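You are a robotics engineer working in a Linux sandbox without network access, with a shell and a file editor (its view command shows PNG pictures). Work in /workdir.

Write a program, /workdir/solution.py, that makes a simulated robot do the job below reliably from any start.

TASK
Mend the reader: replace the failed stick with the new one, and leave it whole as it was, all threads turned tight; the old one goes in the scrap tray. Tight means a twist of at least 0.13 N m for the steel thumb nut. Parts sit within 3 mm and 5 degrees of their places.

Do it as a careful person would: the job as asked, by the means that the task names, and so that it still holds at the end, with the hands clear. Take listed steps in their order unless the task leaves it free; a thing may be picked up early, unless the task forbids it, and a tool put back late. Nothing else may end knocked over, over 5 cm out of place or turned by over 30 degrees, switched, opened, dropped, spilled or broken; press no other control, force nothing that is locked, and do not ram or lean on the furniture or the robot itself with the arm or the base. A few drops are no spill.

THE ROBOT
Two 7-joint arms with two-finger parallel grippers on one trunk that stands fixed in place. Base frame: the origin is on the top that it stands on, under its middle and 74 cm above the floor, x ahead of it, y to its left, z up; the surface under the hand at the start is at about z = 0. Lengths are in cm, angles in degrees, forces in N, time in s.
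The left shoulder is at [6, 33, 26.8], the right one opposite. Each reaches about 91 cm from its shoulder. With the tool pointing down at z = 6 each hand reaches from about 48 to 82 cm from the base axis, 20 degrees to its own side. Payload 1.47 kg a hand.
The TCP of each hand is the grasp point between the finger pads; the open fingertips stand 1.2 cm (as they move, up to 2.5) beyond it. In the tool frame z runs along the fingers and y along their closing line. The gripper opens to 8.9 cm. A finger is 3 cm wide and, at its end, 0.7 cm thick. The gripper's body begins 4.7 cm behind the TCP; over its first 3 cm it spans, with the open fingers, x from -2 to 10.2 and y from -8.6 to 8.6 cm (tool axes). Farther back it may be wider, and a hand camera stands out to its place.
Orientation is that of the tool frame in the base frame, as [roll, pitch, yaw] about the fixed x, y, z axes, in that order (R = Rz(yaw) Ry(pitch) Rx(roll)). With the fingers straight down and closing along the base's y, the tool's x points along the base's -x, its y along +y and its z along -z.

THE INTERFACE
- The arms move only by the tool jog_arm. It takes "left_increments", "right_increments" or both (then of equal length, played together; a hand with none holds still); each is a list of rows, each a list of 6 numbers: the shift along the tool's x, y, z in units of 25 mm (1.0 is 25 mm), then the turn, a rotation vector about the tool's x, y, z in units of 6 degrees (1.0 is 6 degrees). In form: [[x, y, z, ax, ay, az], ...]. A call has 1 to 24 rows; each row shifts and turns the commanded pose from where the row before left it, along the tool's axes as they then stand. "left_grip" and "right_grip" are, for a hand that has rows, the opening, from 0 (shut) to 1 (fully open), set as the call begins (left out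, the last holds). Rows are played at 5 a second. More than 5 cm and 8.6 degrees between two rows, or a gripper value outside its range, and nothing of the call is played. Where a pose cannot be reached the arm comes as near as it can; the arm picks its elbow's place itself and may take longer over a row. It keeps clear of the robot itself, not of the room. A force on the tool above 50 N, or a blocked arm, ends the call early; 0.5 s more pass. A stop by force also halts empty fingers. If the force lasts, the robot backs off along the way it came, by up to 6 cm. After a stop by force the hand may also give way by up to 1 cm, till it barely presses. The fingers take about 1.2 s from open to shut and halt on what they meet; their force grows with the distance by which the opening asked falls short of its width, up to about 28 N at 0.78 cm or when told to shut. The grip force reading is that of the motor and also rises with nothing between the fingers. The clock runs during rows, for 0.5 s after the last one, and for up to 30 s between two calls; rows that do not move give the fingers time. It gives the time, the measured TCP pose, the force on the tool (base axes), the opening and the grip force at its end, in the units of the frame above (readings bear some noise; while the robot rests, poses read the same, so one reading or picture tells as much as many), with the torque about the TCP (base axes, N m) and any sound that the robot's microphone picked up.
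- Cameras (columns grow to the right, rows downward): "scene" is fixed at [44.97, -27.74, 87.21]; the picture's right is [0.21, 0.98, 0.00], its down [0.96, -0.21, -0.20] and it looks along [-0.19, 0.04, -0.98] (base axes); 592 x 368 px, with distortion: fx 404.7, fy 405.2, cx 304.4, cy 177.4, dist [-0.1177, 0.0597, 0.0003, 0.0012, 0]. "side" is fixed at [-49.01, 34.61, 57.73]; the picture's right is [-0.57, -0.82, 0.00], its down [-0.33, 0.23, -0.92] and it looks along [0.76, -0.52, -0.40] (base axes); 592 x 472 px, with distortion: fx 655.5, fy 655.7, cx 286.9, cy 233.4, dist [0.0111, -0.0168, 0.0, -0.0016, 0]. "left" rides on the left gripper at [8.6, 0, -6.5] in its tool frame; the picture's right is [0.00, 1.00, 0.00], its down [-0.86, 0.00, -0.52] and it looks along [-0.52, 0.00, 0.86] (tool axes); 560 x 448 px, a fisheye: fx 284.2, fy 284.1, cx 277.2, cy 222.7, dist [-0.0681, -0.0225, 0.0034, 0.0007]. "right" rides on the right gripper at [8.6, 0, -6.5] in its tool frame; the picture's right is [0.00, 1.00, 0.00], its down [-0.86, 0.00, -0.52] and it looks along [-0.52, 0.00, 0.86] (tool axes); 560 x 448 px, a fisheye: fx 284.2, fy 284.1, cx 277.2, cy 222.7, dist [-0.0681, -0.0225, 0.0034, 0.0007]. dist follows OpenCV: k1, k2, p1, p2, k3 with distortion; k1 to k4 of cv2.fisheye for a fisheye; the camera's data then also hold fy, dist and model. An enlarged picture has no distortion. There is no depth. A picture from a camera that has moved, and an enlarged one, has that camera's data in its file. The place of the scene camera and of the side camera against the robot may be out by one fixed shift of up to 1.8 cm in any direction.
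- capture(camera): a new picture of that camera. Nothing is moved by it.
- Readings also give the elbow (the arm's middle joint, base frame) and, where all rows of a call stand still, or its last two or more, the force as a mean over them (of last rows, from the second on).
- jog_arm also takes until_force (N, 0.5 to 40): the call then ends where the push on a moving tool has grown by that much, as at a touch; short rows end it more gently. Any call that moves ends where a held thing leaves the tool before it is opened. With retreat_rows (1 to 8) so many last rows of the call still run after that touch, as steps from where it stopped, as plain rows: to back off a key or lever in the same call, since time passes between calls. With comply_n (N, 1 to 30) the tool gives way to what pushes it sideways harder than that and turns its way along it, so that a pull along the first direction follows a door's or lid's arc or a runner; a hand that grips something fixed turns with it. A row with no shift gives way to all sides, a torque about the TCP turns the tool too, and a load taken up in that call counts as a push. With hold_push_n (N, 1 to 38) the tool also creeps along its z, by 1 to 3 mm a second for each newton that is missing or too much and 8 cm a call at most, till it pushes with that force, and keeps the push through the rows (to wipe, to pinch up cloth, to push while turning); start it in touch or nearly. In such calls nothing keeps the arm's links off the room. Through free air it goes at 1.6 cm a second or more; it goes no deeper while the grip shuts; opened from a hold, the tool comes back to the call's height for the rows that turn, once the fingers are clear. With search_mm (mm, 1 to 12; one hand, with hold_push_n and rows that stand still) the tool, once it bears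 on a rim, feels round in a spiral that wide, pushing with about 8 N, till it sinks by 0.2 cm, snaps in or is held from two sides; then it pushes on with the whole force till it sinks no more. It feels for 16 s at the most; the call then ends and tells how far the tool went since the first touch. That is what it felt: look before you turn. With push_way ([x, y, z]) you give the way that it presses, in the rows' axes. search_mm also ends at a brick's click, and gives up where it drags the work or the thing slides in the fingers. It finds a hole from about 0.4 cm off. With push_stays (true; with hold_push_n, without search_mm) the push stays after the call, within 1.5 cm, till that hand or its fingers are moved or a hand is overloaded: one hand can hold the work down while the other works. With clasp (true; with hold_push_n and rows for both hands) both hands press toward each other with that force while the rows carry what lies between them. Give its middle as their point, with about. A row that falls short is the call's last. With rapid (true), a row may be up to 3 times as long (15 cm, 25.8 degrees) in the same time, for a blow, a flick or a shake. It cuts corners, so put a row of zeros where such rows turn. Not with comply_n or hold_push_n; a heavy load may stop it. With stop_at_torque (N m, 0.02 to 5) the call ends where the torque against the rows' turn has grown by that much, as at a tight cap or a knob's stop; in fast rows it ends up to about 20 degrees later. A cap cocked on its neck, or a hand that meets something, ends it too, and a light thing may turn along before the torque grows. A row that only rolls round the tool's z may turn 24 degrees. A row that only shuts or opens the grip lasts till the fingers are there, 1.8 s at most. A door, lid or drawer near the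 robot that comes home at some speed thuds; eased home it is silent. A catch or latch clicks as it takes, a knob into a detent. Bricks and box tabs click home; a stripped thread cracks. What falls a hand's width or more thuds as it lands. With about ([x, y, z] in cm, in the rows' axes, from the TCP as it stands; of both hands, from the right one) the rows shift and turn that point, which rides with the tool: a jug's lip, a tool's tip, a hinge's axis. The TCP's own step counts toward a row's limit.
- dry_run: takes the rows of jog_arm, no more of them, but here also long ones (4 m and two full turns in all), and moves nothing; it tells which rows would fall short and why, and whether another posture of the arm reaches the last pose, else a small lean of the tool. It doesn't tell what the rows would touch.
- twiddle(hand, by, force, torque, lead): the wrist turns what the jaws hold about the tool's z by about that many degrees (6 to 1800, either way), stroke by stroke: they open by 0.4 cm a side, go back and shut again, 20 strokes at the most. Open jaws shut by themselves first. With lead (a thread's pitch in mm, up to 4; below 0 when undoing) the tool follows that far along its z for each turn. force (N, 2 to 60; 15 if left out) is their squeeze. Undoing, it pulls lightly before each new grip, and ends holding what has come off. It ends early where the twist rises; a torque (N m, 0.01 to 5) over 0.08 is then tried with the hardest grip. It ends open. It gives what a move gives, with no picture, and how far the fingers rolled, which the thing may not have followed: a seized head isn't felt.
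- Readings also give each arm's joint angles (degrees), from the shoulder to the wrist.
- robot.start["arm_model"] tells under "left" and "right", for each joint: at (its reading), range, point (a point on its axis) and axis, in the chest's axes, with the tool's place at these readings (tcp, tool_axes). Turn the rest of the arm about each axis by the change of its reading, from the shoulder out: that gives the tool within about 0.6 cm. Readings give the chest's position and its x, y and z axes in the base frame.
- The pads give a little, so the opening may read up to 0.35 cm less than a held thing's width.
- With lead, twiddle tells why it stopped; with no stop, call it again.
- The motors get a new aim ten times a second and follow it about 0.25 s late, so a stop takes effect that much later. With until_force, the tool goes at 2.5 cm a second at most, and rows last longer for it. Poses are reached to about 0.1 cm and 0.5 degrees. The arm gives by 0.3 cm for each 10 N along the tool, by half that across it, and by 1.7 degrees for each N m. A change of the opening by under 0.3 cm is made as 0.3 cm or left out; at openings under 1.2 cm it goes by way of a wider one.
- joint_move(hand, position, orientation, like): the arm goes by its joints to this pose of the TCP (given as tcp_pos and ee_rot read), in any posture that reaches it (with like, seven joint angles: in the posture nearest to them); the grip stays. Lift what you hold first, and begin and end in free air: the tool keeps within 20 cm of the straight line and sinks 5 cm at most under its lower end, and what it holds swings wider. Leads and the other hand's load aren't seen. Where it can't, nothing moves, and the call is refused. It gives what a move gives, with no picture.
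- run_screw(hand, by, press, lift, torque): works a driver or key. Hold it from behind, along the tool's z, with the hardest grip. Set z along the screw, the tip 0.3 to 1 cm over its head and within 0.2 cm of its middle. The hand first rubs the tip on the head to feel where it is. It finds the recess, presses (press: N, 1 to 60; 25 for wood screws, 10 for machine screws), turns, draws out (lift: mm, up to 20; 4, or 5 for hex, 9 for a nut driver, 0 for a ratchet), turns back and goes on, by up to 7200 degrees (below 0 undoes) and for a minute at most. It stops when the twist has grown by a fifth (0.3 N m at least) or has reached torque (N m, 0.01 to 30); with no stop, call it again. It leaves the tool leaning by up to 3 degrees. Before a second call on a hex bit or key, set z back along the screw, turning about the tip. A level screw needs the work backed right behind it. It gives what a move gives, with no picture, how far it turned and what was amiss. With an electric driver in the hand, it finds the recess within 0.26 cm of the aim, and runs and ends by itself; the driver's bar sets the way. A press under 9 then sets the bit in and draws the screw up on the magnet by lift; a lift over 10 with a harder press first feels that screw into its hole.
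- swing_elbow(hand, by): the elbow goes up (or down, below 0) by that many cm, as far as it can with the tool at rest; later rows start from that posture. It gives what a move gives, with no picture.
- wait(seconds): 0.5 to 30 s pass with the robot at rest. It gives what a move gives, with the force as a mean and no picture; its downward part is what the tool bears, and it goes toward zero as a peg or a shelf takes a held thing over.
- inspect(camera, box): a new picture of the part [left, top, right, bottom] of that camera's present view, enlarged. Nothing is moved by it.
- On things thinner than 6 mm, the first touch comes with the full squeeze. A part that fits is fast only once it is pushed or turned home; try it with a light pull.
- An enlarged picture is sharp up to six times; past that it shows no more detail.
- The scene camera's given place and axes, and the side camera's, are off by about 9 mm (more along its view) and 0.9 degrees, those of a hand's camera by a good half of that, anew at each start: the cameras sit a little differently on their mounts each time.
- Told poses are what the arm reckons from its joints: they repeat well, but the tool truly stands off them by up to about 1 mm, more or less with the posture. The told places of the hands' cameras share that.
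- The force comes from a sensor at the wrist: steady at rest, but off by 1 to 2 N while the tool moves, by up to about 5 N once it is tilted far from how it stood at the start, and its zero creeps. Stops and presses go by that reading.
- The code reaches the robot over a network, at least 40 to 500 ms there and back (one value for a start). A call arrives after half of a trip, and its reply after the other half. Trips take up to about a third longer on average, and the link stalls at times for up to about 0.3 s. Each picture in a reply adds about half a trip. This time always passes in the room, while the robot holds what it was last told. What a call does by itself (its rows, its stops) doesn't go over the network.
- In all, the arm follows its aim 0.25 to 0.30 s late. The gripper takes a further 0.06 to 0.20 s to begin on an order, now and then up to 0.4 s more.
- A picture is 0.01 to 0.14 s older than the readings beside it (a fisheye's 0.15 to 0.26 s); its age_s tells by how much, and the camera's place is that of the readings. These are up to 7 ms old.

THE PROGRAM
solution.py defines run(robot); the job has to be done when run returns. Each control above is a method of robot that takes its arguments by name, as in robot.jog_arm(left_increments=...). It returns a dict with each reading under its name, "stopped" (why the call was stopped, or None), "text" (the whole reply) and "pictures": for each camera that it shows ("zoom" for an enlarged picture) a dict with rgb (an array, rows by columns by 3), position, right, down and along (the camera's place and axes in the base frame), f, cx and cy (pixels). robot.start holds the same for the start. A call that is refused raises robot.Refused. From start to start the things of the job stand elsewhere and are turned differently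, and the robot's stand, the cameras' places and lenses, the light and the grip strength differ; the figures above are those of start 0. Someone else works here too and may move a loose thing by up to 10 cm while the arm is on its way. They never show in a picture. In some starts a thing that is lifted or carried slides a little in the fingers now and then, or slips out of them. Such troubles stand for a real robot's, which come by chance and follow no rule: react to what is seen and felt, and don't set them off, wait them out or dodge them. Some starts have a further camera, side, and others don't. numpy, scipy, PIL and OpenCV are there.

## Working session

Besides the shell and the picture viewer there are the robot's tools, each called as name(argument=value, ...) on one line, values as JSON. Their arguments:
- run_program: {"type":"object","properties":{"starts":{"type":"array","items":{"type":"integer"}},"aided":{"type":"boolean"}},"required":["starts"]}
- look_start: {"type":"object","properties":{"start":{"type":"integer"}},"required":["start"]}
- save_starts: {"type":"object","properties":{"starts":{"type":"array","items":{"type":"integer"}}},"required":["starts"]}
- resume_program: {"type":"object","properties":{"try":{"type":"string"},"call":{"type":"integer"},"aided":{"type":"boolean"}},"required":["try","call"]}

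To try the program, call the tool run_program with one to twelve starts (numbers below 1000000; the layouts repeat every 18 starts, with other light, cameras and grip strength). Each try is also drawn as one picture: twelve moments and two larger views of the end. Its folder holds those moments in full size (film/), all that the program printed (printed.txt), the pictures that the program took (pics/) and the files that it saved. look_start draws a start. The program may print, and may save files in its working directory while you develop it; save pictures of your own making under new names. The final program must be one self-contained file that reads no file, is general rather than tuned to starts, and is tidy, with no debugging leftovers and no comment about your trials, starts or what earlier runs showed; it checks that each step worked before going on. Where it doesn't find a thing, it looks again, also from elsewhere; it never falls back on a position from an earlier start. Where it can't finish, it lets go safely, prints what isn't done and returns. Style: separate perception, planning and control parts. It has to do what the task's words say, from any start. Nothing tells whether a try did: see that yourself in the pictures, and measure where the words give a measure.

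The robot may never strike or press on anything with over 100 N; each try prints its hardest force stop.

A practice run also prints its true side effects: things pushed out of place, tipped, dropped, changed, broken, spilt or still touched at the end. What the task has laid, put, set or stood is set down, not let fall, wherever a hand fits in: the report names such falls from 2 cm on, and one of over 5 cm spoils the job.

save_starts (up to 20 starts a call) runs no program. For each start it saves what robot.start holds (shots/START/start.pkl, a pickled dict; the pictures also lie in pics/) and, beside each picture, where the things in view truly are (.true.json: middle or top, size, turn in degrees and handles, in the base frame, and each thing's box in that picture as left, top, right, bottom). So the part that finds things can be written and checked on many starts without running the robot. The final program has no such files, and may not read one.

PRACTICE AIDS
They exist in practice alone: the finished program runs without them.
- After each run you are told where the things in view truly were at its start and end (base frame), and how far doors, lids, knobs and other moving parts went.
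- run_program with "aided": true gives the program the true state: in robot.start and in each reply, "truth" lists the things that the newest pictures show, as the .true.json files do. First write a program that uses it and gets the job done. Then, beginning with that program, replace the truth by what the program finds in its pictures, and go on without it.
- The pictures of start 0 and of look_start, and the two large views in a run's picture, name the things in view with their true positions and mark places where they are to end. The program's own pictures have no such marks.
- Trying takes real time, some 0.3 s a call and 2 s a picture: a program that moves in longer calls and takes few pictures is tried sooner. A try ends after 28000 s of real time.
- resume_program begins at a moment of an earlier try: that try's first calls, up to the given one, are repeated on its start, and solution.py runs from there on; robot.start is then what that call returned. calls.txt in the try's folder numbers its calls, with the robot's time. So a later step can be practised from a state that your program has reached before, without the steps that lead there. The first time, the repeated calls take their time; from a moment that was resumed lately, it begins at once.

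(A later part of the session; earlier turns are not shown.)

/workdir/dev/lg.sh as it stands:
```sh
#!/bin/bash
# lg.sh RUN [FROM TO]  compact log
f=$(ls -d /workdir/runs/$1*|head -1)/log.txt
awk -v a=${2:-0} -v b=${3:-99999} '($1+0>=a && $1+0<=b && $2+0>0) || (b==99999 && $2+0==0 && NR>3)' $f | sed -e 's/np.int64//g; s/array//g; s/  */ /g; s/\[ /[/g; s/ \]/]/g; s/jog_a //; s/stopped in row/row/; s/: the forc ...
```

```bash
cd /workdir && dev/lg.sh 033_start25 380 402 | grep -v -E "ROUTE|APPROACH|LOCATE" | cut -c1-215; for r in runs/033_start*; do echo $r; grep -E "URGE|BEAR|=====  *(8|9|12|13|14) " $r/log.txt | sed 's/array//g; s/  */ /g' | cut -c1-130; done
```

```text
 380 688.7 r 3 [0.01 0.14 0.04 0 0 0] -> [38.35, -6.42, 5.02] [-178.6, 36.3, -62.6] F [-3.6, 1.2, 30.5] T [0.05, 0.17, -0.01] w 0.0 
 381 690.0 r 3 [0 0.07 0 0 0 0] -> [38.35, -6.42, 5.02] [-178.6, 36.3, -62.6] F [-3.6, 1.0, 30.4] T [0.08, 0.16, -0.02] w 0.0 
 382 691.3 r 3 [0.01 0.07 0 0 0 0] -> [38.35, -6.43, 5.02] [-178.4, 36.3, -62.4] F [-1.5, 3.2, 28.9] T [0.15, 0.11, -0.01] w 0.0 
 382 691.3 BEAR (True, [('left', ([-0.1, 0.2, 0.7])), ('right', ([-1.6, 3.5, 29.2]))])
 383 691.3 RATE reader left 0.92 [37.01 -3.66 -0.01] yaw -63.7 moved [-0.01 0.01 -0.01 -0.01 -0.03 0.03] ERR [0.01 -0.06 -0.06] yaw 0.3 tilt 0
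 384 694.0 l 8 [-0.08 -0.02 3.13 0.15 -0.04 0.09] force=6 -> [35.08, 0.51, 6.73] [179.8, 0.0, 116.3] F [0.3, 0.2, 0.4] T [-0.05, 0.06, 0.01] w 2.6 
 385 695.1 l 2 [-0.01 -0.03 0 0.06 -0.01 -0.01] -> [35.08, 0.5, 6.74] [179.8, 0.0, 116.3] F [0.2, 0.5, 0.4] T [-0.08, 0.05, 0.01] w 2.6 
 386 696.2 l 2 [-0.01 -0.03 0.01 0.06 -0.01 -0.01] -> [34.94, 0.51, 6.75] [179.8, 0.0, 116.3] F [0.3, 0.6, 0.5] T [-0.09, 0.06, 0.01] w 2.6 
 387 698.5 l 8 [-0.03 0 2.41 0.06 -0.01 -0.01] force=5 -> [34.95, 0.5, 4.33] [179.8, 0.0, 116.3] F [0.1, 0.6, 0.5] T [-0.1, 0.02, 0.02] w 2.6 
 387 698.5 COME_DOWN True
 388 700.0 l 1 [0 0 0 0 0 0] grip=0.47 -> [34.97, 0.47, 4.37] [-179.7, -0.2, 116.3] F [-1.7, -0.1, 0.7] T [-0.09, 0.08, 0.02] w 1.48 
 388 700.0 CLOSE_ON True
 388 700.0 JOIN_IN True
 389 701.3 l 3 [0 0 -0.14 0 0 0] -> [34.96, 0.47, 4.37] [-179.7, -0.2, 116.3] F [-0.1, -0.6, -2.4] T [-0.09, 0.01, 0.02] w 1.48 
 390 702.6 l 3 [0 0 -0.14 0 0 0] -> [34.96, 0.47, 4.37] [-179.8, -0.2, 116.3] F [1.7, -2.1, -8.2] T [-0.1, -0.01, 0.03] w 1.48 
 391 703.9 l 3 [0 0 -0.14 0 0 0] -> [34.96, 0.47, 4.37] [-179.8, -0.2, 116.3] F [2.6, -3.0, -10.4] T [-0.11, -0.01, 0.03] w 1.48 
 392 705.1 l 3 [0 0 -0.14 0 0 0] -> [34.96, 0.47, 4.37] [-179.8, -0.2, 116.3] F [3.4, -4.0, -13.1] T [-0.12, -0.03, 0.03] w 1.48 
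 393 706.5 l 3 [0 0 -0.14 0 0 0] -> [34.93, 0.45, 4.4] [-179.8, -0.2, 116.3] F [4.6, -5.8, -17.3] T [-0.15, -0.07, 0.04] w 1.48 
 394 707.7 l 3 [0 0 -0.14 0 0 0] -> [34.93, 0.46, 4.49] [-179.8, -0.3, 116.2] F [3.7, -6.2, -17.7] T [-0.13, -0.01, 0.03] w 1.48 
 395 709.0 l 3 [0 0 -0.14 0 0 0] -> [34.95, 0.44, 4.57] [-179.8, -0.3, 116.2] F [4.0, -6.5, -18.7] T [-0.14, -0.02, 0.03] w 1.48 
 396 710.3 l 3 [0 0 -0.14 0 0 0] -> [34.95, 0.41, 4.69] [-179.9, -0.2, 116.2] F [5.8, -6.9, -20.0] T [-0.18, -0.07, 0.01] w 1.48 
 397 711.6 l 3 [0 0 -0.14 0 0 0] -> [34.96, 0.42, 4.79] [-179.8, -0.3, 116.1] F [4.6, -7.1, -20.2] T [-0.16, -0.05, 0.01] w 1.48 
 398 712.7 l 3 [0 0 -0.14 0 0 0] -> [34.91, 0.41, 5.12] [-179.7, -0.2, 116.3] F [0.1, 0.3, 0.5] T [-0.07, 0.02, 0.01] w 1.48 HEARD pop STOP row 3 (right hand): the force on the tool passed its limit at 68 N (the rea
 398 712.7 URGE (True, [('left', ([-0.2, -0.3, 0])), ('right', ([-1.6, 3.5, 29.2]))])
 399 714.6 l 6 [0.03 0.08 -0.85 0 0 0] force=8 -> [35.02, 0.51, 5.9] [-179.7, -0.2, 116.3] F [0.5, 0.7, 0.4] T [-0.12, 0.09, 0.02] w 1.48 
 400 715.7 l 2 [0.01 0.06 0.07 0 0 0] -> [35.01, 0.51, 5.88] [-179.7, -0.2, 116.3] F [0.5, 0.4, 0.4] T [-0.07, 0.09, 0.02] w 1.48 
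 401 717.8 r 7 [-0.93 -0.73 -1.04 0.83 0.09 -1.05] -> [38.82, -6.12, 6.4] [-177.3, 36.0, -61.3] F [0.0, -0.1, -0.6] T [0.03, 0.0, 0.01] w 0.0 
 402 720.1 r 8 [-0.88 -0.56 -9.06 0.45 0.27 -0.9] -> [41.17, -10.15, 14.21] [-176.3, 35.6, -60.5] F [0.1, 0.1, -0.5] T [0.01, 0.02, 0.02] w 0.0 q [19 1 -2 135 44 57 50] 
runs/033_start24
runs/033_start25
 363 648.4 ===== 8 pull the plug
 382 691.3 BEAR (True, [('left', ([-0.1, 0.2, 0.7])), ('right', ([-1.6, 3.5, 29.2]))]) cpu 0.0
 398 712.7 URGE (True, [('left', ([-0.2, -0.3, 0. ])), ('right', ([-1.6, 3.5, 29.2]))]) cpu 0.0
 415 747.6 ===== 9 draw the old stick from its socket
 441 800.4 BEAR (True, [('left', ([0. , 0.2, 0. ])), ('right', ([-1.8, -0.1, 25. ]))]) cpu 0.0
 448 810.5 URGE (True, [('left', ([-0.1, -0.1, -0.2])), ('right', ([-1.8, -0.1, 25. ]))]) cpu 0.0
 480 877.0 BEAR (True, [('left', ([ 0. , -0.1, 0. ])), ('right', ([-0.2, -0.2, 29.6]))]) cpu 0.0
 485 884.7 URGE (np.True_, [('left', ([0. , 0.2, 0. ])), ('right', ([-0.2, -0.2, 29.6]))]) cpu 0.0
 540 979.8 ===== 12 push the new stick home
 560 1025.6 BEAR (True, [('left', ([-0.2, 0. , 0.2])), ('right', ([-2.3, -0.6, 25.4]))]) cpu 0.0
 565 1033.4 BEAR (True, [('left', ([ 0.6, -0.1, 2.2])), ('right', ([-2.3, -0.6, 25.4]))]) cpu 0.0
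 572 1042.4 URGE (True, [('left', ([-4.4, 10. , 9.7])), ('right', ([-2.3, -0.6, 25.4]))]) cpu 0.0
 582 1058.8 ===== 13 push the plug in
 614 1116.4 URGE (np.False_, [('left', ([-9.9, 11.3, 38.6]))]) cpu 0.0
 640 1154.0 URGE (np.False_, [('left', ([-10.9, 13.6, 38.6]))]) cpu 0.0
 666 1191.7 URGE (np.False_, [('left', ([-13.7, 16.7, 39.7]))]) cpu 0.0
 691 1228.0 URGE (np.False_, [('left', ([-15.7, 17.1, 38.3]))]) cpu 0.0
 698 1235.8 ===== 14 put the heat sink on
runs/033_start26
 387 680.9 ===== 8 pull the plug
 407 732.0 BEAR (True, [('left', ([0. , 0.2, 1. ])), ('right', ([ 0.2, 1.7, 30.4]))]) cpu 0.0
 414 742.9 URGE (True, [('left', ([-0.1, 0. , -0.3])), ('right', ([ 0.2, 1.7, 30.4]))]) cpu 0.0
 431 779.5 ===== 9 draw the old stick from its socket
 460 835.8 BEAR (True, [('left', ([1.2, 0.4, 1.8])), ('right', ([-0.5, -0.2, 23.5]))]) cpu 0.0
 467 846.7 URGE (True, [('left', ([ 0.1, -0.2, 0.1])), ('right', ([-0.5, -0.2, 23.5]))]) cpu 0.0
 496 910.9 BEAR (True, [('left', ([0.2, 0.1, 0.3])), ('right', ([-1. , 0.8, 30.3]))]) cpu 0.0
 501 919.1 URGE (np.True_, [('left', ([-0.1, -0.2, -0.1])), ('right', ([-1. , 0.8, 30.3]))]) cpu 0.0
runs/033_start27
runs/033_start28
 344 582.6 ===== 8 pull the plug
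 363 624.3 BEAR (True, [('left', ([ 0. , 0.4, -0.4])), ('right', ([-1.5, 1.9, 32.2]))]) cpu 0.0
 370 634.1 URGE (True, [('left', ([-0.4, -0.3, 0.3])), ('right', ([-1.5, 1.9, 32.2]))]) cpu 0.0
 387 668.0 ===== 9 draw the old stick from its socket
 418 722.1 BEAR (True, [('left', ([-1.2, 1.3, 25.5])), ('right', ([-0.3, 0.3, -0.5]))]) cpu 0.0
 426 733.0 URGE (True, [('left', ([-1.2, 1.3, 25.5])), ('right', ([0.3, 0. , 0. ]))]) cpu 0.0
 477 812.4 ===== 12 push the new stick home
 493 842.9 BEAR (True, [('left', ([-0.1, -0.3, 0.1])), ('right', ([-1. , -1.3, 25.5]))]) cpu 0.0
 499 851.4 BEAR (True, [('left', ([0.4, 1.6, 5. ])), ('right', ([-1. , -1.3, 25.5]))]) cpu 0.0
 509 863.5 URGE (True, [('left', ([-1.2, 17.4, 12.4])), ('right', ([-1. , -1.3, 25.5]))]) cpu 0.0
 519 880.4 ===== 13 push the plug in
 542 924.3 URGE (True, [('left', ([-4. , 5.1, 15.4]))]) cpu 0.0
 547 928.4 ===== 14 put the heat sink on
runs/033_start29
 342 574.4 ===== 8 pull the plug
 359 610.0 BEAR (True, [('left', ([-0.1, 0.1, 0.4])), ('right', ([-0.8, 3.4, 28.8]))]) cpu 0.0
 368 621.8 URGE (True, [('left', ([ 0. , -0.5, 0.4])), ('right', ([-0.8, 3.4, 28.8]))]) cpu 0.0
 599 1006.5 ===== 9 draw the old stick from its socket
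 622 1053.0 BEAR (True, [('left', ([-0.8, 1.2, 24.1])), ('right', ([ 0. , 0. , -0.3]))]) cpu 0.0
 628 1061.3 URGE (True, [('left', ([-0.8, 1.2, 24.1])), ('right', ([1.1, 0.2, 0.1]))]) cpu 0.0
 658 1120.5 BEAR (True, [('left', ([-0.8, 0.9, 31.2])), ('right', ([-0.2, 0. , 0.4]))]) cpu 0.0
 666 1130.8 URGE (np.True_, [('left', ([-0.8, 0.9, 31.2])), ('right', ([ 2.1, -3.4, 2.8]))]) cpu 0.0
runs/033_start30
runs/033_start31
 356 757.6 ===== 8 pull the plug
 374 812.1 BEAR (True, [('left', ([0.1, 0. , 0. ])), ('right', ([-1.7, 2.6, 30.1]))]) cpu 0.0
 382 826.0 URGE (True, [('left', ([ 0.2, 0.1, -0.3])), ('right', ([-1.7, 2.6, 30.1]))]) cpu 0.0
 399 865.1 ===== 9 draw the old stick from its socket
 422 923.1 BEAR (True, [('left', ([-0.1, -0.1, 0.1])), ('right', ([-0.3, -1.2, 23.7]))]) cpu 0.0
 428 933.9 URGE (True, [('left', ([-0.2, -0.3, -0.2])), ('right', ([-0.3, -1.2, 23.7]))]) cpu 0.0
 458 1006.8 BEAR (True, [('left', ([-0.2, -0.1, 0.1])), ('right', ([-2.4, 0. , 31.9]))]) cpu 0.0
 464 1017.7 URGE (np.True_, [('left', ([-0.5, -0.2, -0.1])), ('right', ([-2.4, 0. , 31.9]))]) cpu 0.0
 521 1137.9 ===== 12 push the new stick home
 539 1189.5 BEAR (True, [('left', ([-0.1, 0. , 0.4])), ('right', ([-0.6, 0.9, 23.1]))]) cpu 0.0
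 544 1198.8 BEAR (True, [('left', ([-1.6, 0.9, 3.1])), ('right', ([-0.6, 0.9, 23.1]))]) cpu 0.0
 551 1209.8 URGE (True, [('left', ([-3.1, 9.3, 8.2])), ('right', ([-0.6, 0.9, 23.1]))]) cpu 0.0
 561 1228.2 ===== 13 push the plug in
 587 1286.9 URGE (True, [('left', ([-4.7, 8.5, 20.1]))]) cpu 0.0
 592 1292.0 ===== 14 put the heat sink on
runs/033_start32
 359 648.0 ===== 8 pull the plug
 377 688.5 BEAR (True, [('left', ([0.5, 0.1, 0.2])), ('right', ([ 0.1, 2.2, 30.2]))]) cpu 0.0
 387 702.9 URGE (True, [('left', ([-1. , 1.3, 12.7])), ('right', ([ 0.1, 2.2, 30.2]))]) cpu 0.0
runs/033_start33
runs/033_start34
 405 729.9 ===== 8 pull the plug
 423 770.8 BEAR (True, [('left', ([ 0.4, -0.7, 1.2])), ('right', ([ 0.3, 2.1, 28.9]))]) cpu 0.0
 431 781.6 URGE (True, [('left', ([-0.7, -0.2, 0.8])), ('right', ([ 0.3, 2.1, 28.9]))]) cpu 0.0
 447 812.2 ===== 9 draw the old stick from its socket
 470 860.3 BEAR (True, [('left', ([-0.3, 0.2, -0.5])), ('right', ([-0.9, 0.2, 23.1]))]) cpu 0.0
 477 870.1 URGE (True, [('left', ([0. , 0.3, 0.3])), ('right', ([-0.9, 0.2, 23.1]))]) cpu 0.0
 507 931.2 BEAR (True, [('left', ([-0.4, 0.1, 0.2])), ('right', ([-1.8, 0.4, 30.6]))]) cpu 0.0
 513 940.0 URGE (np.True_, [('left', ([-2. , -1.5, 0. ])), ('right', ([-1.8, 0.4, 30.6]))]) cpu 0.0
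 546 1003.6 BEAR (True, [('left', ([ 0. , 0.3, -0.1])), ('right', ([-2.2, 0.4, 36.2]))]) cpu 0.0
 563 1025.7 URGE (np.False_, [('left', ([-12.1, -23.3, 0.3])), ('right', ([-2.2, 0.4, 36.2]))]) cpu 0.0
 611 1107.5 ===== 12 push the new stick home
 629 1148.4 BEAR (True, [('left', ([0.1, 0.1, 0.3])), ('right', ([-1.3, -1. , 23.8]))]) cpu 0.0
 634 1155.8 BEAR (True, [('left', ([-0.3, 0.6, 2.8])), ('right', ([-1.3, -1. , 23.8]))]) cpu 0.0
 640 1163.1 URGE (True, [('left', ([2.7, 6.5, 4. ])), ('right', ([-1.3, -1. , 23.8]))]) cpu 0.0
 654 1180.4 ===== 13 push the plug in
 671 1214.4 URGE (True, [('left', ([-5.5, 5.4, 15.7]))]) cpu 0.0
 676 1218.5 ===== 14 put the heat sink on
runs/033_start35
```

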